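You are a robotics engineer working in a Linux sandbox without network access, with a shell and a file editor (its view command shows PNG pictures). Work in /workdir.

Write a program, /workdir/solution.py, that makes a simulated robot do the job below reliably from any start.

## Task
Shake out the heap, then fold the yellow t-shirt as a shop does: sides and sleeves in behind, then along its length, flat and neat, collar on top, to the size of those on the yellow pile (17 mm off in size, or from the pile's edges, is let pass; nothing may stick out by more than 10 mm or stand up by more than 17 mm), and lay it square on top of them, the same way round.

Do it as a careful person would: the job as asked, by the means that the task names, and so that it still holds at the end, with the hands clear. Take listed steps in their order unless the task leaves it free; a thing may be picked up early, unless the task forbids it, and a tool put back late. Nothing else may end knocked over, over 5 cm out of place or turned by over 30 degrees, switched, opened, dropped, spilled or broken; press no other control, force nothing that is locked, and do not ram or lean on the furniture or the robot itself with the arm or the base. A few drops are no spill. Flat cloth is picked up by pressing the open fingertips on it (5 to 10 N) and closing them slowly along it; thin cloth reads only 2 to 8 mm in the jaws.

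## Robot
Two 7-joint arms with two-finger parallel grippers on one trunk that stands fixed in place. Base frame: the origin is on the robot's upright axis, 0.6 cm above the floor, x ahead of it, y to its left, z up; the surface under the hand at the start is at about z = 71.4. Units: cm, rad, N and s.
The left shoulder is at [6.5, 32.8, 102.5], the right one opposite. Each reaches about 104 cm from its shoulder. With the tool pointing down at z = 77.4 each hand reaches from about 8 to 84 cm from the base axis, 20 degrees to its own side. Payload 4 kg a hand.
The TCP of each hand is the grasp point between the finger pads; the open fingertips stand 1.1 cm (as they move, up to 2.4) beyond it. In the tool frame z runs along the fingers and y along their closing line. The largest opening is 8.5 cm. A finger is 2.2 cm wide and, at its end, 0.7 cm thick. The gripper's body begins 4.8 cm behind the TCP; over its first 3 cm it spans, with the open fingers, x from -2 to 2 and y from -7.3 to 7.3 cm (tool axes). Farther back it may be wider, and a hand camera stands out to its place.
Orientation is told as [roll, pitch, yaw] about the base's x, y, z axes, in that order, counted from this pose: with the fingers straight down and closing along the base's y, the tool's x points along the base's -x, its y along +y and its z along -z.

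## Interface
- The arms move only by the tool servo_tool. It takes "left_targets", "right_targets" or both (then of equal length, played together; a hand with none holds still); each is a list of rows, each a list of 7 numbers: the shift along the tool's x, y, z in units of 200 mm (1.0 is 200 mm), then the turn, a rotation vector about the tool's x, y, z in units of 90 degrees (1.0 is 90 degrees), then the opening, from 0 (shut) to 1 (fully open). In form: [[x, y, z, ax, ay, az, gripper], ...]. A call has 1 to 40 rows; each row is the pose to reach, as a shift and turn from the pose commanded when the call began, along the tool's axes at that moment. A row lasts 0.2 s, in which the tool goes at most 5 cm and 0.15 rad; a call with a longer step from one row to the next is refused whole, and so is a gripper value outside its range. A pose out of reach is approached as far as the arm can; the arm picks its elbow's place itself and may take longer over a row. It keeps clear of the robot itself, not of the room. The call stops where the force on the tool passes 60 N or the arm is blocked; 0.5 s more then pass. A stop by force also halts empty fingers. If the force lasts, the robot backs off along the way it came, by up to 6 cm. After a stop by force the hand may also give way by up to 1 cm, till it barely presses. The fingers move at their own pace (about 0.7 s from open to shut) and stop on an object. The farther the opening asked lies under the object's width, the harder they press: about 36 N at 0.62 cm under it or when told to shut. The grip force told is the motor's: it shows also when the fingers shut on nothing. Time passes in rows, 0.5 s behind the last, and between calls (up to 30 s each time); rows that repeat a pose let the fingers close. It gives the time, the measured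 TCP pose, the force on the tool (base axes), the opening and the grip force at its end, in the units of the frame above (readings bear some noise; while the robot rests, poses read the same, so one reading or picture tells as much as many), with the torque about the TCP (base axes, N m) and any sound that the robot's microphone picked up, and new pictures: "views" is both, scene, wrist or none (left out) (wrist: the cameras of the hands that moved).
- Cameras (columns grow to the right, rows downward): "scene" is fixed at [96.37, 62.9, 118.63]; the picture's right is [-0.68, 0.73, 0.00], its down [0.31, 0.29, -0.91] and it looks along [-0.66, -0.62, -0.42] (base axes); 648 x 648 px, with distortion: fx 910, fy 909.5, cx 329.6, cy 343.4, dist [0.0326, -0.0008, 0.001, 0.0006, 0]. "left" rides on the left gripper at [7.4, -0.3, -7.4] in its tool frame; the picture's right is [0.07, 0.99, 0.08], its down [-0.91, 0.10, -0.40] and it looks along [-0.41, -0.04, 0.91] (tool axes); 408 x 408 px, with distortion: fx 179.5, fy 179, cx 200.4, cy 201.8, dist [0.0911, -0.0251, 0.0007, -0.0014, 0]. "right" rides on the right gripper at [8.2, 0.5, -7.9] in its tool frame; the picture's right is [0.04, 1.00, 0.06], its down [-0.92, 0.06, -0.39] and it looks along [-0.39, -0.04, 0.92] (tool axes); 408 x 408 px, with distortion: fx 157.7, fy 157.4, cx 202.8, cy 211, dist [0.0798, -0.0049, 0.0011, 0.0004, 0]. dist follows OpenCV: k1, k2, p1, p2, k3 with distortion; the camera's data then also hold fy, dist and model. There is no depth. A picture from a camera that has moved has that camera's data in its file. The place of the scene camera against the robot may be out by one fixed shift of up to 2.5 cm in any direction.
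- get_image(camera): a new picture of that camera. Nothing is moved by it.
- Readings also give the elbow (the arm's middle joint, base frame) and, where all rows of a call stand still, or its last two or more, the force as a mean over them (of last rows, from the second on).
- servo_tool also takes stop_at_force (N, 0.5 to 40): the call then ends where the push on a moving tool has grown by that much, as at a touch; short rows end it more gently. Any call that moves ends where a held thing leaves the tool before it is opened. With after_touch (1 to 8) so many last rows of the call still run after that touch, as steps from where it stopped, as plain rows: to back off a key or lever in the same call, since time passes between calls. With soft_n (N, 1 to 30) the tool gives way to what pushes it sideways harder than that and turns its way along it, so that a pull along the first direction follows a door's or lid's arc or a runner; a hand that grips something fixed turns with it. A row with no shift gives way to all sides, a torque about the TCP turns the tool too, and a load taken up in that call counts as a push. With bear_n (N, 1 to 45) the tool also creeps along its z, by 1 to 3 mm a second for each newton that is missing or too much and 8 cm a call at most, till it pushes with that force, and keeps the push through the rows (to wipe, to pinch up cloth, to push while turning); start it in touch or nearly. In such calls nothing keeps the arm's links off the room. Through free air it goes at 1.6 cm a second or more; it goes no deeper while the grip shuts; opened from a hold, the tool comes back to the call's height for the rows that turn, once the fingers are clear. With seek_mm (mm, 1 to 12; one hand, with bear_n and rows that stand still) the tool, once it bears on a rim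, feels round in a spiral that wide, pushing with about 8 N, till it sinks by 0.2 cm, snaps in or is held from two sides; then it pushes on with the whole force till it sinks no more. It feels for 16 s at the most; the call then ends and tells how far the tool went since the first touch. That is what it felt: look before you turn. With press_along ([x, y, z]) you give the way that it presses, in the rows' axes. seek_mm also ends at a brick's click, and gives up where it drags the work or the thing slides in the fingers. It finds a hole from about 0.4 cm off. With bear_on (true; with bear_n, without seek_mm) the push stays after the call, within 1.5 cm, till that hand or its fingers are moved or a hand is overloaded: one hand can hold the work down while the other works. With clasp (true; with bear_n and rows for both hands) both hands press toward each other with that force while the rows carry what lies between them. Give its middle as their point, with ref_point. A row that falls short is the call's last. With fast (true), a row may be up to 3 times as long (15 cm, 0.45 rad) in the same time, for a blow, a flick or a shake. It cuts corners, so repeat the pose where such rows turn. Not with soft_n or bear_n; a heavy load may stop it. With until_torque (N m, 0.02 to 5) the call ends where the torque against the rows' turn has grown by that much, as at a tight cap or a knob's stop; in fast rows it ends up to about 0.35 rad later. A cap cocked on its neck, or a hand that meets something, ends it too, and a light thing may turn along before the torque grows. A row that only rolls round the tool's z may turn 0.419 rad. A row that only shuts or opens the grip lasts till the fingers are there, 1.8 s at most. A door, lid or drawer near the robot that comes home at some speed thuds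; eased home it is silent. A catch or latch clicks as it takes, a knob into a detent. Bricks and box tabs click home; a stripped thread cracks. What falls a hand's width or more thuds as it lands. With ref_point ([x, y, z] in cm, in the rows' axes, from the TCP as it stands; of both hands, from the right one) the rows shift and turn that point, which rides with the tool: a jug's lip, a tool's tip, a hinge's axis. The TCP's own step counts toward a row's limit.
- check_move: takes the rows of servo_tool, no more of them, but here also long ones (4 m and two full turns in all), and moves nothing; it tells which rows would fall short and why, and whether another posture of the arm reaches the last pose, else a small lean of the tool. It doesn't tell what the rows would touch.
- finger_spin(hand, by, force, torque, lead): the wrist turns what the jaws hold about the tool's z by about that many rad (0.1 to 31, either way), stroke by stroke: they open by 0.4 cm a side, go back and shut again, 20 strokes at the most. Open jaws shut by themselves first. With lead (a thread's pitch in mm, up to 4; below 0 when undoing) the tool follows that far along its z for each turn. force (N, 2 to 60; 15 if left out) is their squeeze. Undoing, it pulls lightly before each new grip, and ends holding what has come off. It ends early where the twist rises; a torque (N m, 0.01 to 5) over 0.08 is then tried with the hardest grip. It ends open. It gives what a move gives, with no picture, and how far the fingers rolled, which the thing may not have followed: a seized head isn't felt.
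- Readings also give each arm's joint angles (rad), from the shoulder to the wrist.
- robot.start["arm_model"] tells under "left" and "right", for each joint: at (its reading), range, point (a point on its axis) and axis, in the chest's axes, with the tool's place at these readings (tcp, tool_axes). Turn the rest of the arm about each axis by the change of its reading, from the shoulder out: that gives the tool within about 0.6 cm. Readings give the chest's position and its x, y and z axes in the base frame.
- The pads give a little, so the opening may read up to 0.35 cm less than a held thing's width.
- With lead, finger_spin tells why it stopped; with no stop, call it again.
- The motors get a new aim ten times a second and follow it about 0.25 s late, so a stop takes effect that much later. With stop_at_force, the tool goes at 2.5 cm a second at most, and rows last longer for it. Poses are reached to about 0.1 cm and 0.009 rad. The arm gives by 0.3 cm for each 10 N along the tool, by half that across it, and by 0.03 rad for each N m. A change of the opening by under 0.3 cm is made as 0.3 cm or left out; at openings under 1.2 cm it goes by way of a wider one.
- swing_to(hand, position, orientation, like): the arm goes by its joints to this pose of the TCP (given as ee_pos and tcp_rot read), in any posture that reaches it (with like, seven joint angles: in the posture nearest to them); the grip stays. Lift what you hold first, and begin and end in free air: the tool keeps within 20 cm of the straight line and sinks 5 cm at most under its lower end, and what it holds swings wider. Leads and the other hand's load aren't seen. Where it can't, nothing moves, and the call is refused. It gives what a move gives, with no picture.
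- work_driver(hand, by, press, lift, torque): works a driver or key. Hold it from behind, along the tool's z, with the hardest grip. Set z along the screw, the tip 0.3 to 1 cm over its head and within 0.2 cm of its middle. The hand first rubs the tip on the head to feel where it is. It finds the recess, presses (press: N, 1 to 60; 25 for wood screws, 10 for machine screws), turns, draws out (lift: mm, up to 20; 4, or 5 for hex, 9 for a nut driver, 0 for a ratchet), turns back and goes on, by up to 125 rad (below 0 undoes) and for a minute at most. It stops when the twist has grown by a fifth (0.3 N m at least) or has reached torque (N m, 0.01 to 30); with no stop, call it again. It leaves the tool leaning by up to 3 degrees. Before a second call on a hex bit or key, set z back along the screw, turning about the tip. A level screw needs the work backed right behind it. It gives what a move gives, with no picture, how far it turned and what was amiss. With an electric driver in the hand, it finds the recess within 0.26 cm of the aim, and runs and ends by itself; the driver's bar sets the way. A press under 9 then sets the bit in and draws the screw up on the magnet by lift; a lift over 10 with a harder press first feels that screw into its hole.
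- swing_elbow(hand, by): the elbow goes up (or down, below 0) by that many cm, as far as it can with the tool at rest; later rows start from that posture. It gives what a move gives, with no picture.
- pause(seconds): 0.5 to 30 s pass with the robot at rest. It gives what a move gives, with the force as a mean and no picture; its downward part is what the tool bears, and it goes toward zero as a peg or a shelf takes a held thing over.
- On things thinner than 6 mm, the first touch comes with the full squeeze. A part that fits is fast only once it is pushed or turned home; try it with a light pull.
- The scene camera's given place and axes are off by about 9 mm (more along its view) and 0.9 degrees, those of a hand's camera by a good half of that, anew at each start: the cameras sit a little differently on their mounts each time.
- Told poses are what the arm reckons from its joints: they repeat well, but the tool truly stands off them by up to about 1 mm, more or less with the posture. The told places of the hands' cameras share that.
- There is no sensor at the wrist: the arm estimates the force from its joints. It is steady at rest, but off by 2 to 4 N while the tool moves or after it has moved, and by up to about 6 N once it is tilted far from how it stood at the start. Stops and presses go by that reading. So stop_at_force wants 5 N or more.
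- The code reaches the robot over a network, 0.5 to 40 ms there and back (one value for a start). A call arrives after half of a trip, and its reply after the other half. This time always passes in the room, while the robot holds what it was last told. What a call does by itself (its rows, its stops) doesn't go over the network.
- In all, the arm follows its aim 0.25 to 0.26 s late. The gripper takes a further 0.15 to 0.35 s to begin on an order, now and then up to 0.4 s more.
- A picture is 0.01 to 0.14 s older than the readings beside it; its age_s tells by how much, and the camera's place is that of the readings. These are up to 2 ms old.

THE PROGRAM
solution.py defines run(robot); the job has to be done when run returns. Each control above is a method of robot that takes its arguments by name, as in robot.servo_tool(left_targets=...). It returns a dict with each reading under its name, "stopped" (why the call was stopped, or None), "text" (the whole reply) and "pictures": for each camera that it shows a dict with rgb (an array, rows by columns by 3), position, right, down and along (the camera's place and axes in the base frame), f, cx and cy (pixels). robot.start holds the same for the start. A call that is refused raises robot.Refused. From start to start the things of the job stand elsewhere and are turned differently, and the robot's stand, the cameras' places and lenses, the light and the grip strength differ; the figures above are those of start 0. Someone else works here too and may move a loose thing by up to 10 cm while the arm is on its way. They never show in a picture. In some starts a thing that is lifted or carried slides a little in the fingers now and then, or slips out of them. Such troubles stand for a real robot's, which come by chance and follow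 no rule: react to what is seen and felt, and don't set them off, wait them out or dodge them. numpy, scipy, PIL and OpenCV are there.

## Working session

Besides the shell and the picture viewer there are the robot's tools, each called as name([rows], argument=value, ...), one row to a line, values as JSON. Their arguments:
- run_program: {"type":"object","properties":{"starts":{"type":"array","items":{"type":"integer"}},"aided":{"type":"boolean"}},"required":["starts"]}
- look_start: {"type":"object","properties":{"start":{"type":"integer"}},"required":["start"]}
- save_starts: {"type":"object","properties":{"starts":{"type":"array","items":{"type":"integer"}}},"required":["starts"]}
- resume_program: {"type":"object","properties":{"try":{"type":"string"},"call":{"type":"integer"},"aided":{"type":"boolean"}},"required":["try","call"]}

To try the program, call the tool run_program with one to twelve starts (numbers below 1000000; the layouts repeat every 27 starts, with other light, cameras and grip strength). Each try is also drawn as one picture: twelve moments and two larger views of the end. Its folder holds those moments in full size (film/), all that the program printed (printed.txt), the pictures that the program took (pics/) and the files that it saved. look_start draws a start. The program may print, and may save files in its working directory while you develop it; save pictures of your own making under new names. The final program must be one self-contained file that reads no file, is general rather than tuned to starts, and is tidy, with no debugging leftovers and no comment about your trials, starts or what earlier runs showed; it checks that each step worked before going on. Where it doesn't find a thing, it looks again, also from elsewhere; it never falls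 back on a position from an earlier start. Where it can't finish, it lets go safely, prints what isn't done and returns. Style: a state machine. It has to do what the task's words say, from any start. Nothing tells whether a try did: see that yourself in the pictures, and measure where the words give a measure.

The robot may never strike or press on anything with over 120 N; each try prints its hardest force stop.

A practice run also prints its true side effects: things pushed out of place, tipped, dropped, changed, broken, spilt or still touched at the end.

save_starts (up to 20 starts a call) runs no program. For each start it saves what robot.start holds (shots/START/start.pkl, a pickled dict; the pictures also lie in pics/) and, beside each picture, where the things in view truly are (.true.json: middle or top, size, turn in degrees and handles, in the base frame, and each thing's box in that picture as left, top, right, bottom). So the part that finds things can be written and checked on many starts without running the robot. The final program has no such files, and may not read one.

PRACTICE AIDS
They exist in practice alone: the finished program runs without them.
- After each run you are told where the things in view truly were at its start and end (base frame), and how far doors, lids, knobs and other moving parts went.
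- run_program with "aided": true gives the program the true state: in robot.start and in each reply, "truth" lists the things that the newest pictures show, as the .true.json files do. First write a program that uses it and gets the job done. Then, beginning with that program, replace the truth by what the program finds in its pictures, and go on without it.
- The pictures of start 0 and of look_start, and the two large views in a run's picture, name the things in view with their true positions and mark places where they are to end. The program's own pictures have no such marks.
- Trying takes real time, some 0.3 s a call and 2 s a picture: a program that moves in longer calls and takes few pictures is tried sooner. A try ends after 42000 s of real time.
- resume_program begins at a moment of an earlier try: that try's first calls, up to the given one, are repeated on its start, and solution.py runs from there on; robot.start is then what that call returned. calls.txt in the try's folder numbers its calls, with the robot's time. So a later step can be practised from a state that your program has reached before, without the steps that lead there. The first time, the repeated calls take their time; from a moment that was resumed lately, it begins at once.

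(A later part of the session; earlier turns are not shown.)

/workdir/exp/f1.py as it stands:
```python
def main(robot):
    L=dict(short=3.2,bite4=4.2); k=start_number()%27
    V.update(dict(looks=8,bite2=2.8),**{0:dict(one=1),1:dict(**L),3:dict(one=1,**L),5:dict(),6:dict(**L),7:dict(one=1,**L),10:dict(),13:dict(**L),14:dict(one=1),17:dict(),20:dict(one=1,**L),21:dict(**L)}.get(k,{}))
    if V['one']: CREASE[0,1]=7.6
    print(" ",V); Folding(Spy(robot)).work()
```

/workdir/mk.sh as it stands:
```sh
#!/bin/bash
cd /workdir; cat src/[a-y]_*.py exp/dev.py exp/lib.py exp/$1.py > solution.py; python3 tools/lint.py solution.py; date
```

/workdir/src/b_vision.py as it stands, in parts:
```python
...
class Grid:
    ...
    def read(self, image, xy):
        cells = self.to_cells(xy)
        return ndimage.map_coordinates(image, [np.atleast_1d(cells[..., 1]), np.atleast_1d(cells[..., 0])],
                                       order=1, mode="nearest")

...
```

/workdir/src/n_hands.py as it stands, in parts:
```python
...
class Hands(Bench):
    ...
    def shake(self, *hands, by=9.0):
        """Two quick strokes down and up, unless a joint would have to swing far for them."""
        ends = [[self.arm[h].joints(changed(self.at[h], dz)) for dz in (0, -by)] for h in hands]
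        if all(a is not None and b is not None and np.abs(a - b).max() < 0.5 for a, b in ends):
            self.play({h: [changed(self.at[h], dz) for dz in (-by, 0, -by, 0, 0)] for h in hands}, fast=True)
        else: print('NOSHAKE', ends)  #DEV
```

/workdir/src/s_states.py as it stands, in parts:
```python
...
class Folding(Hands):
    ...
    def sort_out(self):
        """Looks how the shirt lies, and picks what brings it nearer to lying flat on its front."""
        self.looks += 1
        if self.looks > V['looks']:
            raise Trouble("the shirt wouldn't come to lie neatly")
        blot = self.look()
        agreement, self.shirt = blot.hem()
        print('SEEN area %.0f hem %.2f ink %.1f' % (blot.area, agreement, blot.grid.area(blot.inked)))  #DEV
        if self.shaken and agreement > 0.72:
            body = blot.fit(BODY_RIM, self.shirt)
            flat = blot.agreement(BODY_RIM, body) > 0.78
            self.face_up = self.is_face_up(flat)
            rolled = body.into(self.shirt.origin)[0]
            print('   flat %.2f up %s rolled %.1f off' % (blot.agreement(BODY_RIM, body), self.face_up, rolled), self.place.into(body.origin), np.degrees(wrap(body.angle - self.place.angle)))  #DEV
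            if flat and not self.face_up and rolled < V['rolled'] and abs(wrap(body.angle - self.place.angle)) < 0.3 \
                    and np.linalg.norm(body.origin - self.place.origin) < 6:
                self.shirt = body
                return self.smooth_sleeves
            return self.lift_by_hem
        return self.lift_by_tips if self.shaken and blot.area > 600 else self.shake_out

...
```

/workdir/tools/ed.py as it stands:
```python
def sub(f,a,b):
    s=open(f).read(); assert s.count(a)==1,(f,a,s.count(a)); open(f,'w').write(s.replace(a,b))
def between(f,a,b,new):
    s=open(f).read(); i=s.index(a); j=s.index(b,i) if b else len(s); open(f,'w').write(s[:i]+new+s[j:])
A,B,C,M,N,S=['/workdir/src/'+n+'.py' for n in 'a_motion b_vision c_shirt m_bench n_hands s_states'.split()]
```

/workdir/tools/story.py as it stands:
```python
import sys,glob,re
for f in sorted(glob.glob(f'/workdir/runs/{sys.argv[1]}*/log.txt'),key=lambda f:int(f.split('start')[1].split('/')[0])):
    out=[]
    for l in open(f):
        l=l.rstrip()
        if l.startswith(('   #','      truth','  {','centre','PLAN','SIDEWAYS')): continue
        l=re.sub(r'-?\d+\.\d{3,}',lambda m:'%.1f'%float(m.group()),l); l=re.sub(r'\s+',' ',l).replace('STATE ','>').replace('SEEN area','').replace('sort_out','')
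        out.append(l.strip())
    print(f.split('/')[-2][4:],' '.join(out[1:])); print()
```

```bash
cd /workdir && cat > /tmp/e.py <<'E'
exec(open('/workdir/tools/ed.py').read())
sub(N,"for dz in (0, -by)] for h","for dz in (-1, -by)] for h")
sub(N,"np.abs(a - b).max() < 0.5","np.abs(a - b)[::2].max() < 0.5")
E
python3 /tmp/e.py; ./mk.sh f1;  OMP_NUM_THREADS=1 python3 tools/mock.py 0 20; grep -c NOSHAKE /tmp/mock/{0,20}/log.txt; mkdir -p old/v18; cp src/* exp/lib.py exp/f1.py old/v18/
```

```text
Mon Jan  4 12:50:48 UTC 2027
0 t=257 cpu=12 check 18 0.46 20 1.36 20 1.26 20 1.36 20 1.01 20 slide 0  1.37 20 1.02 0  0.15 0  0.50 20
20 t=263 cpu=10 check 18 0.46 20 0.52 20 3.08 20 0.52 20 0.46 20 slide 0  2.13 20 0.33 0  0.13 0  0.49 20
/tmp/mock/0/log.txt:0
/tmp/mock/20/log.txt:0
```

run_program(starts=[0,1,3,5,6,7,10,13,14,17,20,21], aided=true)

```text
start 0: the program ran to its end; ended at 275 s after 150 calls; force stops 0; side effects: none; picture: runs/018_start0/film.png
truly, at the start (base frame, cm): yellow t-shirt middle [66.7, 17.1, 74.7], its own corners (two of the hem, then the upper outer ends) [[68.9, 20.1, 71.5], [69.6, 15.3, 71.6], [66.9, 10.8, 71.5], [59.6, 23.9, 71.5]], the middle of its top edge [66.5, 12.3, 74.8], 19% lying open; folded yellow t-shirt middle [71.9, -29.6, 74.5], turned -91.0 degrees; folded yellow t-shirt middle [72.0, -29.0, 72.4], turned -94.0 degrees
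truly, at the end (base frame, cm): yellow t-shirt middle [61.6, 5.6, 73.3], its own corners (two of the hem, then the upper outer ends) [[71.0, 9.0, 72.2], [59.4, -14.0, 74.2], [64.7, 14.5, 73.1], [52.0, 21.5, 72.7]], the middle of its top edge [57.3, 5.1, 73.6], 32% lying open

start 1: the program ran to its end; ended at 599 s after 327 calls; force stops 0; side effects: child tee is still touched; picture: runs/018_start1/film.png
truly, at the start (base frame, cm): yellow t-shirt middle [66.7, 26.9, 74.0], its own corners (two of the hem, then the upper outer ends) [[64.8, 34.6, 71.2], [66.6, 29.4, 71.2], [73.4, 21.3, 71.2], [57.4, 27.8, 71.2]], the middle of its top edge [70.4, 20.9, 72.8], 20% lying open; welcome tray middle [55.1, 69.6, 72.2], turned -84.0 degrees; brandy flask middle [74.7, 66.4, 75.9], turned -84.0 degrees
truly, at the end (base frame, cm): yellow t-shirt middle [67.3, 17.8, 71.8], its own corners (two of the hem, then the upper outer ends) [[55.0, 21.9, 72.1], [71.5, 39.5, 73.2], [48.7, 25.8, 71.2], [74.2, -3.9, 72.3]], the middle of its top edge [62.9, 3.7, 71.2], 52% lying open; folded yellow t-shirt middle [74.2, -14.5, 74.2], turned -80.0 degrees; folded yellow t-shirt middle [74.2, -13.9, 72.0], turned -82.0 degrees; welcome tray middle [55.1, 69.6, 72.2], turned -84.0 degrees

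start 3: the program ran to its end; ended at 472 s after 261 calls; force stops 0; side effects: none; picture: runs/018_start3/film.png
truly, at the start (base frame, cm): yellow t-shirt middle [62.3, 23.3, 75.6], its own corners (two of the hem, then the upper outer ends) [[64.6, 28.0, 72.8], [65.9, 23.0, 72.9], [63.0, 16.7, 72.7], [55.6, 27.5, 72.7]], the middle of its top edge [62.1, 17.9, 75.4], 19% lying open; welcome tray middle [59.4, 63.2, 73.8], turned -89.0 degrees; folded yellow t-shirt middle [61.0, -15.4, 75.8], turned -59.0 degrees; brandy flask middle [78.7, 53.4, 77.5], turned -83.0 degrees; folded yellow t-shirt middle [60.6, -15.6, 73.6], turned -62.0 degrees
truly, at the end (base frame, cm): yellow t-shirt middle [68.8, 17.5, 73.7], its own corners (two of the hem, then the upper outer ends) [[73.9, 45.2, 73.7], [56.2, 24.3, 72.8], [75.0, -4.9, 73.5], [62.8, 15.0, 75.6]], the middle of its top edge [61.3, 5.1, 72.8], 42% lying open; brandy flask middle [78.7, 53.4, 77.5], turned -83.0 degrees; folded yellow t-shirt middle [61.0, -15.4, 75.8], turned -59.0 degrees; folded yellow t-shirt middle [60.6, -15.6, 73.6], turned -62.0 degrees; embroidered towel middle [91.8, 37.1, 75.2], its own corners [[86.2, 39.3, 72.7], [92.0, 26.9, 72.7], [100.4, 31.2, 72.7], [82.1, 49.5, 72.9]], 20% lying open; brandy flask middle [89.4, 57.8, 77.5], turned -62.0 degrees; brandy flask middle [78.5, 65.1, 77.5], turned -89.0 degrees; brandy flask middle [85.2, 65.1, 77.5], turned -89.0 degrees; welcome tray middle [59.4, 63.2, 73.8], turned -89.0 degrees

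start 5: the program ran to its end; ended at 537 s after 281 calls; force stops 0; side effects: none; picture: runs/018_start5/film.png
truly, at the start (base frame, cm): yellow t-shirt middle [70.7, -23.9, 75.7], its own corners (two of the hem, then the upper outer ends) [[65.6, -23.6, 72.7], [70.1, -21.1, 75.4], [71.0, -34.3, 72.7], [66.8, -17.8, 72.7]], the middle of its top edge [77.7, -30.6, 73.1], 18% lying open; folded yellow t-shirt middle [43.8, -45.8, 75.7], turned -95.0 degrees; folded yellow t-shirt middle [43.4, -45.6, 73.6], turned -98.0 degrees
truly, at the end (base frame, cm): yellow t-shirt middle [66.2, -28.9, 73.2], its own corners (two of the hem, then the upper outer ends) [[55.2, -45.3, 74.6], [55.7, -20.7, 72.8], [89.7, -15.6, 72.8], [46.1, -27.3, 72.9]], the middle of its top edge [67.1, -14.0, 72.8], 54% lying open; brandy flask middle [98.2, -3.8, 77.5], turned -160.0 degrees; folded yellow t-shirt middle [43.8, -45.8, 75.7], turned -95.0 degrees; folded yellow t-shirt middle [43.4, -45.6, 73.6], turned -98.0 degrees; brandy flask middle [102.9, -7.9, 77.5], turned -152.0 degrees; brandy flask middle [102.9, 2.7, 77.5], turned -128.0 degrees; embroidered towel middle [95.9, -27.5, 75.1], its own corners [[92.9, -22.3, 72.7], [89.7, -35.6, 72.7], [99.0, -37.4, 72.7], [96.0, -11.8, 72.8]], 20% lying open; welcome tray middle [85.6, 13.1, 73.8], turned -120.0 degrees; brandy flask middle [110.4, -3.4, 77.5], turned -110.0 degrees; brandy flask middle [114.7, 4.5, 77.5], turned -148.0 degrees; brandy flask middle [111.2, 10.3, 77.5], turned -96.0 degrees

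start 6: the program ran to its end; ended at 337 s after 206 calls; force stops 0; side effects: none; picture: runs/018_start6/film.png
truly, at the start (base frame, cm): yellow t-shirt middle [63.0, 19.2, 74.7], its own corners (two of the hem, then the upper outer ends) [[66.0, 21.6, 71.6], [66.9, 18.7, 73.3], [57.5, 14.7, 71.6], [74.7, 14.3, 71.6]], the middle of its top edge [62.3, 11.1, 72.0], 22% lying open; folded yellow t-shirt middle [68.2, -18.0, 74.6], turned -95.0 degrees; folded yellow t-shirt middle [68.0, -18.1, 72.4], turned -98.0 degrees; welcome tray middle [51.9, 66.8, 72.6], turned -80.0 degrees
truly, at the end (base frame, cm): yellow t-shirt middle [66.4, -18.0, 77.0], its own corners (two of the hem, then the upper outer ends) [[76.1, -9.4, 77.0], [74.2, -22.4, 77.6], [69.3, -14.2, 76.7], [69.6, -22.4, 76.8]], the middle of its top edge [76.9, -21.1, 77.3], 28% lying open; folded yellow t-shirt middle [68.2, -18.0, 74.6], turned -95.0 degrees; folded yellow t-shirt middle [68.0, -18.1, 72.4], turned -98.0 degrees; welcome tray middle [51.9, 66.8, 72.6], turned -80.0 degrees

start 7: the program ran to its end; ended at 412 s after 245 calls; force stops 0; side effects: none; picture: runs/018_start7/film.png
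truly, at the start (base frame, cm): yellow t-shirt middle [66.0, 29.2, 75.5], its own corners (two of the hem, then the upper outer ends) [[66.7, 36.1, 72.5], [69.7, 31.3, 72.5], [62.6, 24.7, 72.9], [63.0, 33.1, 72.5]], the middle of its top edge [63.5, 18.0, 73.0], 21% lying open; folded yellow t-shirt middle [65.1, -18.8, 75.5], turned -83.0 degrees; folded yellow t-shirt middle [64.9, -18.6, 73.4], turned -85.0 degrees; welcome tray middle [50.3, 66.9, 73.6], turned -81.0 degrees
truly, at the end (base frame, cm): yellow t-shirt middle [57.1, 30.9, 74.3], its own corners (two of the hem, then the upper outer ends) [[49.9, 22.0, 75.9], [62.4, 29.4, 73.1], [63.7, 39.0, 72.5], [53.8, 40.5, 75.0]], the middle of its top edge [54.7, 36.8, 74.3], 27% lying open; folded yellow t-shirt middle [65.1, -18.8, 75.5], turned -83.0 degrees; folded yellow t-shirt middle [64.9, -18.6, 73.4], turned -85.0 degrees

start 10: the program ran to its end; ended at 384 s after 230 calls; force stops 0; side effects: none; picture: runs/018_start10/film.png
truly, at the start (base frame, cm): yellow t-shirt middle [65.6, 29.6, 74.3], its own corners (two of the hem, then the upper outer ends) [[68.8, 34.5, 71.4], [69.3, 28.7, 73.7], [57.5, 31.4, 71.4], [69.1, 23.6, 71.4]], the middle of its top edge [55.9, 26.2, 72.0], 20% lying open; welcome tray middle [48.3, 71.5, 72.5], turned -80.0 degrees; brandy flask middle [68.4, 65.5, 76.2], turned -76.0 degrees; brandy flask middle [67.0, 74.7, 76.2], turned -61.0 degrees; brandy flask middle [72.9, 69.7, 76.2], turned -85.0 degrees; brandy flask middle [66.3, 87.9, 76.2], turned -74.0 degrees; brandy flask middle [76.5, 76.0, 76.2], turned -27.0 degrees; folded yellow t-shirt middle [65.6, -11.0, 74.4], turned -70.0 degrees; folded yellow t-shirt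 middle [65.4, -10.0, 72.3], turned -72.0 degrees
truly, at the end (base frame, cm): yellow t-shirt middle [64.1, -11.3, 76.7], its own corners (two of the hem, then the upper outer ends) [[73.4, -3.9, 77.5], [73.4, -12.2, 76.4], [64.2, -8.8, 77.2], [64.6, -14.9, 75.9]], the middle of its top edge [73.9, -8.5, 76.1], 26% lying open; folded yellow t-shirt middle [65.6, -11.0, 74.4], turned -70.0 degrees; folded yellow t-shirt middle [65.4, -10.0, 72.3], turned -72.0 degrees; welcome tray middle [48.3, 71.5, 72.5], turned -80.0 degrees

start 13: the program ran to its end; ended at 525 s after 289 calls; force stops 0; side effects: none; picture: runs/018_start13/film.png
truly, at the start (base frame, cm): yellow t-shirt middle [63.0, 27.7, 75.0], its own corners (two of the hem, then the upper outer ends) [[60.6, 26.3, 72.2], [57.8, 31.5, 72.3], [58.5, 35.8, 73.2], [67.6, 28.5, 72.2]], the middle of its top edge [66.2, 29.0, 79.7], 20% lying open; folded yellow t-shirt middle [66.5, -6.1, 75.2], turned -59.0 degrees; folded yellow t-shirt middle [66.1, -6.1, 73.1], turned -62.0 degrees; welcome tray middle [53.9, 72.3, 73.3], turned -89.0 degrees
truly, at the end (base frame, cm): yellow t-shirt middle [61.6, 27.3, 72.7], its own corners (two of the hem, then the upper outer ends) [[39.1, 41.4, 73.1], [42.2, 11.6, 72.5], [75.1, 4.2, 73.5], [68.6, 51.7, 74.4]], the middle of its top edge [64.8, 26.7, 72.8], 75% lying open; folded yellow t-shirt middle [66.0, -6.4, 75.2], turned -59.0 degrees; folded yellow t-shirt middle [65.8, -6.3, 73.1], turned -62.0 degrees; brandy flask middle [77.0, 67.4, 77.0], turned -71.0 degrees; embroidered towel middle [89.7, 47.3, 74.6], its own corners [[83.9, 49.1, 72.2], [90.8, 37.2, 72.2], [98.7, 42.3, 72.2], [78.9, 58.8, 72.3]], 20%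 lying open; brandy flask middle [85.4, 68.6, 77.0], turned -73.0 degrees; brandy flask middle [73.3, 75.6, 77.0], turned -122.0 degrees; brandy flask middle [80.6, 74.7, 77.0], turned -84.0 degrees; welcome tray middle [53.9, 72.3, 73.3], turned -89.0 degrees; brandy flask middle [85.2, 79.2, 77.0], turned -71.0 degrees; brandy flask middle [73.0, 83.1, 77.0], turned -98.0 degrees

start 14: the program ran to its end; ended at 371 s after 210 calls; force stops 0; side effects: none; picture: runs/018_start14/film.png
truly, at the start (base frame, cm): yellow t-shirt middle [64.9, 28.2, 73.6], its own corners (two of the hem, then the upper outer ends) [[69.1, 31.9, 71.3], [65.3, 30.2, 71.4], [57.7, 34.9, 71.2], [71.5, 20.2, 71.2]], the middle of its top edge [55.0, 26.7, 71.7], 25% lying open; welcome tray middle [56.3, 68.4, 72.3], turned -87.0 degrees; brandy flask middle [75.5, 63.2, 76.0], turned -86.0 degrees; brandy flask middle [75.0, 70.0, 76.0], turned -86.0 degrees; brandy flask middle [81.1, 69.8, 76.0], turned -70.0 degrees; brandy flask middle [75.4, 80.7, 76.0], turned -130.0 degrees
truly, at the end (base frame, cm): yellow t-shirt middle [57.2, 24.2, 72.4], its own corners (two of the hem, then the upper outer ends) [[46.8, 25.7, 74.5], [70.3, 14.0, 72.7], [49.3, 29.4, 72.2], [52.9, 19.5, 72.5]], the middle of its top edge [42.6, 24.1, 71.4], 35% lying open

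start 17: the program ran to its end; ended at 451 s after 250 calls; force stops 0; side effects: none; picture: runs/018_start17/film.png
truly, at the start (base frame, cm): yellow t-shirt middle [59.0, 24.7, 75.6], its own corners (two of the hem, then the upper outer ends) [[71.9, 26.4, 72.8], [57.6, 22.8, 72.8], [53.6, 25.2, 72.8], [58.5, 17.2, 72.8]], the middle of its top edge [52.9, 20.3, 72.9], 22% lying open; folded yellow t-shirt middle [70.1, -13.3, 75.8], turned -77.0 degrees; folded yellow t-shirt middle [70.0, -12.5, 73.7], turned -79.0 degrees; welcome tray middle [55.8, 68.7, 73.9], turned -91.0 degrees
truly, at the end (base frame, cm): yellow t-shirt middle [64.0, 21.5, 73.1], its own corners (two of the hem, then the upper outer ends) [[42.4, 36.9, 72.8], [44.4, 5.1, 73.9], [77.1, -1.2, 75.0], [72.6, 45.3, 74.8]], the middle of its top edge [66.1, 20.7, 73.2], 75% lying open; folded yellow t-shirt middle [69.8, -12.7, 73.7], turned -79.0 degrees; folded yellow t-shirt middle [69.3, -14.1, 75.8], turned -78.0 degrees; embroidered towel middle [91.5, 44.1, 75.2], its own corners [[85.8, 46.0, 72.7], [92.4, 34.0, 72.7], [100.4, 38.8, 72.7], [81.0, 55.8, 72.9]], 20% lying open; brandy flask middle [75.5, 63.6, 77.6], turned -86.0 degrees; brandy flask middle [87.1, 64.6, 77.6], turned -70.0 degrees; brandy flask middle [83.1, 71.7, 77.6], turned -86.0 degrees; welcome tray middle [55.8, 68.7, 73.9], turned -91.0 degrees; brandy flask middle [77.0, 75.4, 77.6], turned -54.0 degrees

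start 20: the program ran to its end; ended at 571 s after 308 calls; force stops 0; side effects: none; picture: runs/018_start20/film.png
truly, at the start (base frame, cm): yellow t-shirt middle [56.5, 42.8, 74.6], its own corners (two of the hem, then the upper outer ends) [[46.8, 41.7, 72.3], [48.9, 47.0, 72.9], [53.9, 48.9, 72.2], [61.7, 33.8, 72.2]], the middle of its top edge [59.0, 46.3, 72.9], 24% lying open; welcome tray middle [42.8, 77.1, 73.3], turned -76.0 degrees; brandy flask middle [67.3, 75.9, 77.0], turned -130.0 degrees; folded yellow t-shirt middle [70.1, 4.8, 75.3], turned -98.0 degrees; folded yellow t-shirt middle [69.7, 5.5, 73.1], turned -101.0 degrees; embroidered towel middle [80.6, 59.5, 74.6], its own corners [[74.6, 60.4, 72.2], [83.3, 49.7, 72.2], [90.4, 55.9, 72.2], [68.2, 69.2, 72.4]], 20% lying open; brandy flask middle [64.3, 84.0, 77.0], turned -133.0 degrees; brandy flask middle [74.3, 80.0, 77.0], turned -63.0 degrees
truly, at the end (base frame, cm): yellow t-shirt middle [62.2, 39.5, 72.9], its own corners (two of the hem, then the upper outer ends) [[49.2, 37.3, 73.3], [63.3, 63.3, 72.3], [43.2, 47.7, 72.2], [74.5, 16.7, 73.0]], the middle of its top edge [57.7, 26.2, 72.3], 51% lying open; folded yellow t-shirt middle [70.1, 4.8, 75.3], turned -98.0 degrees; folded yellow t-shirt middle [69.7, 5.5, 73.1], turned -101.0 degrees; brandy flask middle [67.3, 75.9, 77.0], turned -130.0 degrees; embroidered towel middle [80.6, 59.5, 74.6], its own corners [[74.6, 60.4, 72.2], [83.3, 49.7, 72.2], [90.4, 55.9, 72.2], [68.2, 69.2, 72.4]], 20% lying open; brandy flask middle [64.3, 84.0, 77.0], turned -133.0 degrees; welcome tray middle [42.8, 77.1, 73.3], turned -76.0 degrees

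start 21: the program ran to its end; ended at 440 s after 230 calls; force stops 0; side effects: none; picture: runs/018_start21/film.png
truly, at the start (base frame, cm): yellow t-shirt middle [64.5, 31.1, 74.9], its own corners (two of the hem, then the upper outer ends) [[67.8, 33.0, 71.8], [65.5, 38.1, 71.7], [59.3, 30.9, 71.7], [68.7, 23.2, 72.3]], the middle of its top edge [67.8, 23.2, 71.9], 18% lying open; welcome tray middle [47.6, 74.2, 72.8], turned -78.0 degrees; brandy flask middle [67.9, 69.3, 76.5], turned -106.0 degrees
truly, at the end (base frame, cm): yellow t-shirt middle [63.6, 30.2, 72.6], its own corners (two of the hem, then the upper outer ends) [[39.0, 35.9, 72.7], [45.7, 16.3, 71.7], [73.4, 24.1, 71.7], [65.8, 52.1, 72.7]], the middle of its top edge [78.9, 31.6, 71.8], 69% lying open; folded yellow t-shirt middle [74.2, 3.7, 74.7], turned -109.0 degrees; folded yellow t-shirt middle [73.2, 4.4, 72.6], turned -109.0 degrees; embroidered towel middle [84.6, 55.0, 74.1], its own corners [[78.6, 56.2, 71.7], [86.7, 45.1, 71.7], [94.1, 51.0, 71.7], [72.6, 65.3, 71.8]], 20% lying open
```

```bash
cd /workdir; python3 tools/story.py 018 | sed -E 's/ink 0.0 ?//g; s/lift_by_//g; s/ WIDTH/ W/g; s/>spread [0-9]+//g; s/hem 0.00 //g' | cut -c1-1500
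```

```text
start0 > 51 267 >shake_out 55  W 50.9 > 96 973 >tips 100  W 48.2 > 117 1013 hem 0.98 flat 0.59 up True rolled 12.3 off [51.56 -3.05] 176.2 >hem 121 > 134 1460 hem 1.00 flat 1.00 up False rolled -0.0 off [-0.41 0.28] -0.6 >smooth_sleeves 138 CUFFS [0. 0.89] CUFFS [0. 0.89] >fold_first_side 150 fold_first_side: the first side is out of reach >recover 150

start1 > 51 282 >shake_out 55  W 49.2 > 97 803 hem 0.70 >tips 101 >shake_out 101  W 51.4 > 143 841 hem 0.62 >tips 147 >shake_out 147  W 51.5 > 189 855 >tips 193  W 49.1 > 211 989 hem 1.00 flat 0.63 up True rolled 13.3 off [51.51 1.91] -177.5 >hem 215 > 228 1461 hem 1.00 flat 1.00 up False rolled -0.1 off [0.06 0.53] -0.7 >smooth_sleeves 232 CUFFS [0.94 0.06] smooth_sleeves: a hand didn't get to its place >recover 234 > 235 382 >shake_out 241  W 51.2 > 282 881 ink 20.6 >tips 286 >shake_out 286  W 49.7 > 327 : the shirt wouldn't come to lie neatly

start3 > 51 285 >shake_out 55  W 51.3 > 97 873 hem 0.59 >tips 101  W 43.7 > 118 1184 hem 1.00 flat 0.72 up True rolled 8.1 off [49.47 0.71] -178.3 >hem 122 > 135 1472 hem 1.00 flat 1.00 up False rolled -0.1 off [-0.9 0.13] 1.2 >smooth_sleeves 139 CUFFS [0.33 0.96] CUFFS [0. 0.99] smooth_sleeves: a hand didn't get to its place >recover 147 > 148 455 hem 0.57 >shake_out 154  W 48.6 > 196 711 ink 45.3 >tips 200  W 43.2 > 219 1035 hem 0.63 >tips 223  W 50.1 > 241 853 hem 0.67 >tips 245  W 50.3 > 261 : the shirt wouldn't come to lie neatly

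start5 > 51 268 >shake_out 55 MISSED ['left']  W 45.4 > 101 1005 hem 1.00 ink 8.3 flat 0.55 up False rolled 10.6 off [47.55 4.4 ] -173.6 >hem 105 > 117 1034 hem 0.99 ink 61.6 flat 0.73 up True rolled 11.0 off [ 20.96 -26.97] 81.7 >hem 123 > 135 993 >tips 139  W 51.0 > 158 1055 hem 0.50 ink 45.2 >tips 162 >shake_out 162  W 47.8 > 203 1222 hem 1.00 ink 16.2 flat 0.82 up False rolled 5.5 off [44.64 -1.36] -175.1 >hem 207 > 219 1004 hem 0.99 ink 50.6 flat 0.62 up True rolled 11.0 off [ 21.19 -28.35] 84.6 >hem 223 hem: a hand didn't get to its place >recover 231 > 236 197 >shake_out 240  W 47.1 > 281 : the shirt wouldn't come to lie neatly

start6 > 51 333 ink 17.2 >shake_out 55  W 46.2 > 96 1230 hem 0.99 ink 30.2 flat 0.88 up True rolled 6.9 off [45.57 1.91] 179.6 >hem 100 > 113 1482 hem 1.00 flat 1.00 up False rolled 0.2 off [-0.98 0.31] -3.3 >smooth_sleeves 117 CUFFS [0.96 0.83] >fold_first_side 117 SIDE slide 0 moved [-0.45 0.31] 0.5 1.0 [(2, -15.1, 9.4), (10, -15.9, 9.4), (20, -16.0, 9.2), (30, -23.9, 8.9), (38, -17.8, 8.2)] >fold_second_side 133 SIDE [(2, -9.3, 9.4), (10, -8.4, 9.4), (20, -9.3, 9.0), (30, -9.9, 8.8), (38, -10.6, 8.0)] >fold_length 149 STRIP 43.6 18.1 >draw_from_edge 161 PACKET 22.5 19.8 [(-8, -9.8, 9.7), (-4, -9.8, 9.8), (0, -10.2, 10.1), (4, -10.8, 10.1), (8, -8.6, 9.9)] >stack 175 PACKET 22.8 19.6 [(-8, -9.3, 9.2), (-4, -9.3, 9.7), (0, -10.4, 10.1), (4, -11.1, 10.2), (8, -8.6, 9.9)] >check 196 RESULT [-1.17 0.22] 3.0 23.6 20.0 [(-8, -9.4, 9.8), (-4, -9.8, 9.7), (0, -10.2, 10.3), (4, -10.0, 11.3), (8, -9.0, 10.5)]

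start7 > 81 306 >shake_out 85  W 48.2 > 126 692 >tips 130  W 43.7 > 147 892 hem 0.71 >tips 151 MISSED ['right']  W 51.1 > 175 996 hem 0.58 >tips 179  W 50.4 > 196 1069 hem 1.00 flat 0.69 up True rolled 10.2 off [48.58 1.88] -172.6 >hem 200 > 213 1449 hem 1.00 flat 1.00 up False rolled 0.0 off [0.18 0.11] -2.5 >smooth_sleeves 217 CUFFS [0.84 0.02] CUFFS [0. 0.] >fold_first_side 229 SIDE slide 0 moved [-19.4 -1.24] 46.4 0.2 [(20, -22.4, -12.1), (30, -22.1, -0.9), (38, -13.9, 0.0)] fold_first_side: the first side doesn't lie neatly >recover 245

start10 > 51 286 ink 9.2 >shake_out 55  W 48.3 > 97 861 hem 0.61 >tips 101  W 47.5 > 119 1163 hem 1.00 flat 0.74 up True rolled 9.0 off [49.6 -2.68] 173.8 >hem 123 > 136 1516 hem 1.00 flat 0.99 up False rolled -0.5 off [0.37 0.07] 2.0 >smooth_sleeves 140 CUFFS [0.95 0.99] >fold_first_side 140 SIDE slide 0 moved [-1.16 -0.21] -0.1 1.0 [(2, -16.0, 8.9), (10, -15.9, 9.2), (20, -15.9, 9.5), (30, -23.1, 9.7), (38, -17.9, 9.9)] >fold_second_side 156 SIDE [(2, -9.5, 8.6), (10, -9.1, 9.0), (20, -8.6, 9.2), (30, -8.6, 9.4), (38, -8.4, 9.6)] >fold_length 173 STRIP 44.2 17.8 >draw_from_edge 185 PACKET 22.2 18.0 [(-8, -9.4, 9.2), (-4, -9.1, 9.3), (0, -9.3, 9.1), (4, -9.0, 9.0), (8, -8.7, 9.2)] >stack 199 PACKET 22.3 17.8 [(-8, -8.9, 8.9), (-4, -9.1, 9.0), (0, -9.0, 9.1), (4, -9.1, 9.0), (8, -8.9, 9.2)] >check 220 RESULT [-0.61 0.13] -0.7 22.3 18.5 [(-8, -8.9, 9.6), (-4, -9.3, 9.6), (0, -9.4, 9.5), (4, -9.2, 9.5), (8, -8.7, 8.9)]

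start13 > 51 285 >shake_out 55  W 47.9 > 97 835 >tips 101 >shake_out 101  W 47.4 > 142 895 >tips 146 >shake_out 146  W 48.9 > 188 756 hem 0.78 flat 0.25 up True rolled 8.0 off [ 24.93 -23.07] 109.0 >hem 192 > 205 1232 hem 1.00 ink 43.2 flat 0.77 up True rolled 2.1 off [-2.9 0.92] 3.2 >hem 209 > 221 916 hem 0.84 flat 0.61 up False rolled 11.7 off [47.65 1.69] 179.1 >hem 225 MISSED ['left'] > 243 1041 hem 0.52 >tips 247  W 50.1 > 266 1015 hem 0.63 >tips 272  W 51.4 > 289 : the shirt wouldn't come to lie neatly

start14 > 51 344 >shake_out 55  W 48.5 > 96 1136 ink 53.5 >tips 100 >shake_out 100  W 51.5 > 141 1204 hem 1.00 ink 36.3 flat 0.79 up True rolled 8.1 off [49.12 0.28] -180.0 >hem 145 > 158 1489 hem 1.00 flat 1.00 up False rolled 0.2 off [-0.77 0.51] 0.3 >smooth_sleeves 162 CUFFS [0.93 0.83] >fold_first_side 162 SIDE slide 0 moved [-0.45 0.26] 1.0 1.0 [(2, -15.8, 7.3), (10, -15.8, 8.1), (20, -15.9, 8.6), (30, -23.3, 8.9), (38, -18.3, 9.3)] >fold_second_side 178 SIDE [(2, -8.7, 7.1), (10, -8.7, 7.8), (20, -8.8, 8.4), (30, -8.8, 8.9), (38, -8.7, 9.4)] >fold_length 194 STRIP 43.0 17.0 >draw_from_edge 206 PACKET 30.3 17.7 [(-8, -10.1, 9.9), (-4, -10.3, 7.9), (0, -9.6, 8.2), (4, -9.1, 9.1), (8, -8.4, 10.0)] draw_from_edge: the fold isn't neat >recover 210

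start17 > 51 326 ink 38.8 >shake_out 55  W 49.3 > 99 760 >tips 103  W 46.1 > 121 1155 hem 1.00 flat 0.69 up True rolled 9.2 off [50.48 0.34] 178.4 >hem 125 > 138 1456 hem 1.00 flat 1.00 up False rolled -0.2 off [0.14 0.5 ] 0.7 >smooth_sleeves 142 CUFFS [0.72 0. ] smooth_sleeves: a hand didn't get to its place >recover 144 > 145 509 hem 0.82 ink 5.8 flat 0.30 up False rolled 22.5 off [44.2 1.16] -119.8 >hem 151 > 163 705 >tips 167 >shake_out 167  W 49.1 > 209 708 hem 0.66 ink 7.2 >tips 213  W 51.0 > 230 917 >tips 234  W 49.5 > 250 : the shirt wouldn't come to lie neatly

start20 > 54 355 >shake_out 58  W 50.2 > 101 777 >tips 105 >shake_out 105  W 48.7 > 147 759 hem 0.68 >tips 151  W 50.4 > 168 933 >tips 172  W 51.9 > 190 1100 hem 1.00 flat 0.67 up True rolled 9.9 off [49.85 -1.12] 178.8 >hem 194 > 207 1452 hem 1.00 flat 0.99 up False rolled -0.2 off [ 0.29 -0.5 ] 2.0 >smooth_sleeves 211 CUFFS [0.1 0.07] smooth_sleeves: a hand didn't get to its place >recover 213 > 214 122 >shake_out 219  W 51.1 > 262 900 ink 7.2 >tips 266 >shake_out 266  W 49.1 > 308 : the shirt wouldn't come to lie neatly

start21 > 51 262 >shake_out 55  W 50.1 > 96 917 hem 0.72 >tips 100  W 47.9 > 117 1061 hem 1.00 flat 0.67 up True rolled 10.8 off [52.5 -0.58] -179.2 >hem 121 > 134 1440 hem 1.00 flat 1.00 up False rolled -0.0 off [0.19 0.09] -3.0 >smooth_sleeves 138 CUFFS [0.94 0. ] smooth_sleeves: a hand didn't get to its place >recover 140 > 141 881 hem 0.80 flat 0.53 up False rolled 5.5 off [ 3.59 -3.63] 42.7 >hem 146 > 159 1397 hem 1.00 flat 1.00 up False rolled 0.2 off [-0.87 -0.55] 1.4 >smooth_sleeves 163 CUFFS [0. 0.43] smooth_sleeves: a hand didn't get to its place >recover 165 > 166 574 hem 0.73 flat 0.30 up False rolled 21.4 off [ 0.97 -1.71] -34.7 >hem 172 >tips 172 >shake_out 172  W 44.6 >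 214 664 hem 0.81 ink 17.1 flat 0.23 up False rolled 13.5 off [32.23 18.73] -130.4 >hem 218 > 230 : the shirt wouldn't come to lie neatly
```

```bash
cd /workdir && for s in 1:233 3:140 3:146 17:143 20:212 21:139 7:218 0:139; do st=${s%:*}; n=${s#*:}; echo "== $s"; grep -E "^   #($n|$((n+1))) " runs/018_start$st/log.txt | cut -c1-420; done; python3 tools/both.py 018 0:135-150w 1:229-240w 3:136-153w 7:214-229w 17:139-150w 20:208-211w 21:135-145w 21:160-163w
```

```text
== 1:233
   #233 servo_tool l6 r6 {'fast': True} t=424.2 real=3767 | l [50.69, 29.64, 89.12] F[1.4, 1.0, -0.5] o=3.56 | r [52.94, 3.7, 88.76] F[-1.3, 0.4, 0.5] o=3.53
   #234 servo_tool l16 r16  t=428.4 real=3797 | l [53.44, 37.76, 77.73] F[4.3, -33.3, -1.6] o=3.6 | r [56.91, -3.31, 77.86] F[-3.4, 34.2, -1.3] o=3.67
== 3:140
   #140 servo_tool l6 r6 {'fast': True} t=246.4 real=1917 | l [52.1, 31.92, 90.69] F[2.2, 2.5, 0.0] o=3.53 | r [53.09, 5.96, 90.61] F[0.4, 0.6, 0.5] o=3.5
   #141 servo_tool l16 r16  t=250.9 real=1954 | l [55.31, 42.27, 79.31] F[0.3, 0.7, 0.3] o=3.53 | r [56.57, -3.17, 79.18] F[0.4, 0.1, 0.0] o=3.5
== 3:146
   #146 servo_tool l6 r6 {'fast': True} t=258.3 real=1961 | l [51.72, 25.77, 90.74] F[1.3, 1.4, 1.3] o=3.5 | r [56.62, -0.01, 90.74] F[0.2, 1.5, -0.1] o=3.5
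   #147 servo_tool l16 r16  t=262.0 real=2016 | l [53.47, 34.88, 79.12] F[3.4, -22.9, 2.7] o=3.65 | r [58.24, -1.94, 79.21] F[-2.9, 24.3, 0.5] o=3.65
== 17:143
   #143 servo_tool l6 r6 {'fast': True} t=248.3 real=2061 | l [51.6, 32.17, 90.8] F[0.3, 1.3, 0.7] o=3.53 | r [54.25, 6.26, 90.46] F[-0.1, 1.7, 0.5] o=3.53
   #144 servo_tool l16 r16  t=252.5 real=2115 | l [54.45, 40.53, 79.34] F[3.4, -28.7, -0.1] o=3.57 | r [57.93, -0.6, 79.44] F[-3.0, 29.8, 1.2] o=3.6
== 20:212
   #212 servo_tool l7 r7 {'fast': True} t=382.3 real=3403 | l [41.41, 45.59, 90.12] F[-0.4, -0.7, -1.9] o=3.56 | r [48.74, 20.99, 89.96] F[-0.7, 0.7, -0.4] o=3.52
   #213 servo_tool l16 r16  t=386.0 real=3433 | l [42.37, 54.65, 78.49] F[8.2, -31.1, -2.6] o=3.6 | r [52.71, 16.01, 78.89] F[-9.1, 31.1, -1.9] o=3.68
== 21:139
   #139 servo_tool l7 r7 {'fast': True} t=246.3 real=1790 | l [45.65, 44.81, 89.57] F[-1.0, -1.9, -1.7] o=3.51 | r [49.61, 19.11, 89.37] F[1.9, 0.7, 0.6] o=3.39
   #140 servo_tool l16 r16  t=250.6 real=1832 | l [47.85, 54.03, 78.0] F[2.6, -22.5, -2.8] o=3.55 | r [53.93, 11.37, 78.42] F[-2.2, 24.7, 2.6] o=3.47
== 7:218
   #218 servo_tool l6 r6 {'fast': True} t=364.3 real=2804 | l [48.4, 31.54, 90.45] F[-1.9, 1.6, 1.5] o=3.53 | r [50.45, 5.52, 90.15] F[-0.7, -0.5, -1.8] o=3.47
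   #219 servo_tool l16 r16  t=368.0 real=2840 | l [51.19, 41.52, 78.95] F[-1.4, -8.4, 0.6] o=3.6 | r [54.72, -3.78, 78.63] F[-1.0, 9.8, -0.8] o=3.53
== 0:139
   #139 servo_tool l6 r6 {'fast': True} t=255.5 real=1956 | l [56.62, 18.64, 89.39] F[-1.2, 0.9, -0.9] o=3.49 | r [54.12, -7.16, 89.32] F[0.1, 1.7, 0.5] o=3.53
   #140 servo_tool l16 r16  t=260.0 real=1993 | l [61.11, 28.71, 77.99] F[0.9, -0.3, 2.4] o=3.49 | r [56.81, -17.8, 77.89] F[-0.6, -0.1, 0.5] o=3.53
```

View /workdir/view/a.png

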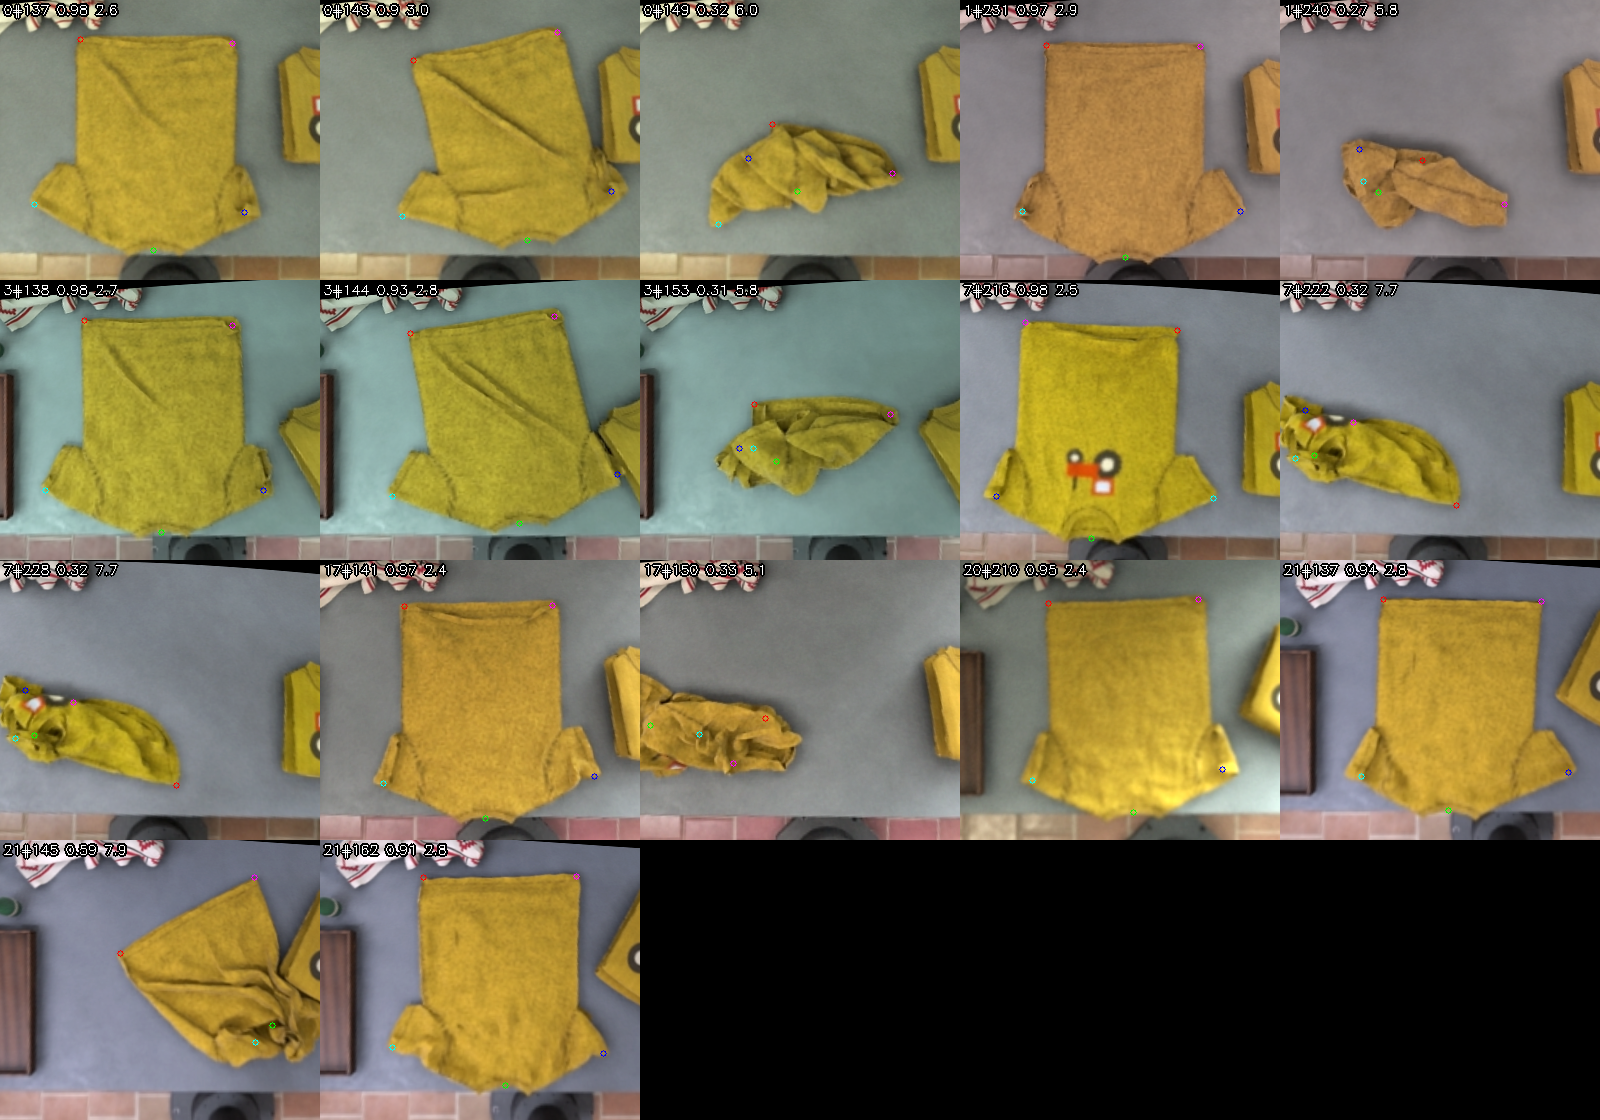

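```bash
cd /workdir && python3 tools/both.py 018 6:132-206 10:155-230 | head; grep -h PLAN runs/018_start{6,10}/log.txt | sed -E 's/array//g; s/ +/ /g' | cut -c1-250; python3 tools/pinches.py 018 fold_first_side fold_second_side fold_length stack draw_from_edge
```

```text
PLAN 0.47 20 ('left', ([44.94, 28.82, 71.46, 0.82, 0.03, -0.02]), ([ 1.64, 0.03, -0.48]), ([ 2.45, 0.08, -0.03])) ('right', ([45.11, 0.34, 71.46, 2.13, 0.03, 0.02]), ([ 1.64, -0.02, 0.22]), ([1.14, 0.37, 0.22]))
PLAN 0.61 20 ('left', ([82.25, 4.47, 71.7 , 0.12, 0.34, 0.07]), ([ 0.05, 0.24, -0.07]), ([-0.02, 0.35, -0.03])) ('right', ([52.55, -5.1 , 71.39, 0.13, -0. , 0.03]), ([0.05, 0.21, 0.27]), ([-0.02, 0.36, 0.55]))
PLAN 1.54 20 ('left', ([81.12, 30.72, 72.08, -0.57, 0.58, -0.4 ]), ([-0.02, 0.1 , -0.01]), ([0.53, 0.59, 0.38])) ('right', ([49.69, 40.99, 71.89, 0.86, 0.32, 0.32]), ([-0.02, 1.02, 0.24]), ([-0.9 , 0.51, 0.04]))
PLAN 1.49 20 ('right', ([83.97, 11.04, 72.09, 0.75, 0.39, 0.46]), ([1.56, 0.01, 0.9 ]), ([ 2.38, -0.38, 0.47])) ('left', ([83.79, 25.79, 71.99, -1.03, 0.2 , -0.47]), ([-1.58, -0.01, -0.75]), ([-2.13, -0.2 , -0.46]))
PLAN 0.15 0 ('left', ([63.67, 18.47, 71.53, -1.64, -0.07, 0.01]), ([-1.64, -0.07, 0.01]), ([-1.64, -0.07, 0.01]))
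PLAN 0.50 20 ('left', ([47.64, 27.66, 71.56, 1.16, 0.13, -0.06]), ([ 1.45, -0.05, -0.25]), ([ 1.77, 0.15, -0.45])) ('right', ([45.03, 13.66, 71.84, -1.4 , 0.1 , 0.27]), ([-1.69, 0.07, 0.29]), ([-1.96, -0.04, 0.29]))
PLAN 0.67 20 ('left', ([47.53, 31.18, 71.24, 1.21, 0.03, -0.01]), ([ 0.67, 0.02, -0.03]), ([ 0.67, 0.02, -0.03])) ('right', ([75.53, 1.93, 71.52, -0.3 , 0.25, -0.04]), ([-0.84, 0.41, -0.05]), ([-0.84, 0.41, -0.05]))
PLAN 0.46 20 ('left', ([40.36, 37.84, 71.25, 0.89, 0.03, -0.02]), ([ 1.72, 0.07, -0.48]), ([ 2.54, 0.03, -0.02])) ('right', ([43.4 , 7.84, 71.25, 2.2 , 0.03, 0.02]), ([ 1.72, -0.03, 0.22]), ([1.23, 0.48, 0.33]))
PLAN 0.58 20 ('left', ([83.12, 13.36, 71.55, 0.57, 0.32, 0.24]), ([ 0.23, 0.15, -0.03]), ([-0.1 , 0.4 , -0.07])) ('right', ([54.8 , -0.13, 71.19, 0.25, -0.01, 0.03]), ([0.23, 0.15, 0.22]), ([0.22, 0.27, 0.45]))
PLAN 1.37 20 ('left', ([77.57, 42.78, 71.39, -0.13, 0.24, -0.06]), ([0.21, 0. , 0. ]), ([0.55, 0.2 , 0.15])) ('right', ([43.85, 43.28, 71.63, 1.16, 0.19, 0.35]), ([0.21, 0.55, 0.37]), ([-0.75, 0.27, 0.1 ]))
PLAN 1.91 20 ('right', ([82.37, 21.31, 72.17, 1. , 0.43, 0.79]), ([ 1.81, -0.21, 0.87]), ([ 2.63, -0.75, 0.51])) ('left', ([80.13, 35.55, 71.51, -0.78, 0.13, -0.23]), ([-1.33, 0.12, -0.49]), ([-1.88, 0.01, -0.31]))
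PLAN 0.14 0 ('left', ([61.46, 23.41, 71.33, -1.37, -0.07, -0.01]), ([-1.37, -0.07, -0.01]), ([-1.37, -0.07, -0.01]))
PLAN 0.62 20 ('left', ([44.39, 27.97, 71.52, -1.95, 0.16, -0.06]), ([-1.39, 0.05, -0.25]), ([-0.66, -0.05, -0.29])) ('right', ([47.17, 13.11, 71.8 , -0.84, -0.04, 0.3 ]), ([-1.39, -0.01, 0.56]), ([-1.77, -0.07, 0.29]))
 6 120 fold_first_side l lean 0.36 dF  6.0 z -0.01  0.19 o 0.48>0.31 | r lean 0.04 dF  8.4 z -0.02  0.18 o 0.29>0.29
 6 136 fold_second_side l lean 0.71 dF  6.8 z  0.10  0.24 o 0.29>0.29 | r lean 0.45 dF  6.0 z -0.03  0.13 o 0.36>0.36
 6 152 fold_length  l lean 0.51 dF  5.0 z -0.02  0.45 o 0.43>0.43 | r lean 0.61 dF  4.5 z -0.06  0.37 o 0.31>0.31
 6 168 draw_from_edge l lean 0.07 dF  5.7 z  0.03  0.42 o 0.72>0.65
 6 185 stack        l lean 0.15 dF  4.6 z -0.07  0.98 o 0.65>0.48 | r lean 0.30 dF  9.0 z -0.11  0.89 o 0.31>0.29
 7 232 fold_first_side l lean 0.25 dF  6.6 z  0.12  0.30 o 0.40>0.36 | r lean 0.23 dF  7.9 z -0.03  0.18 o 0.36>0.32
10 143 fold_first_side l lean 0.40 dF  6.3 z  0.02  0.19 o 0.36>0.36 | r lean 0.03 dF 10.5 z  0.06  0.23 o 0.40>0.40
10 160 fold_second_side l lean 0.25 dF  6.9 z  0.01  0.19 o 0.24>0.24 | r lean 0.40 dF  4.4 z  0.10  0.30 o 0.36>0.36
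10 176 fold_length  l lean 0.27 dF  6.7 z -0.01  0.37 o 0.48>0.43 | r lean 0.91 dF  5.1 z  0.11  0.51 o 0.32>0.29
10 192 draw_from_edge l lean 0.07 dF  5.9 z  0.00  0.38 o 0.43>0.43
10 209 stack        l lean 0.18 dF  5.4 z -0.06  1.03 o 0.65>0.48 | r lean 0.31 dF 10.2 z -0.02  1.07 o 0.48>0.43
14 165 fold_first_side l lean 0.40 dF  6.3 z -0.00  0.15 o 0.38>0.35 | r lean 0.04 dF  7.5 z  0.03  0.24 o 0.28>0.28
14 181 fold_second_side l lean 0.25 dF  6.4 z -0.01  0.16 o 0.45>0.45 | r lean 0.60 dF  5.5 z  0.03  0.19 o 0.28>0.28
14 197 fold_length  l lean 0.26 dF  4.1 z  0.29  0.68 o 0.32>0.32
```

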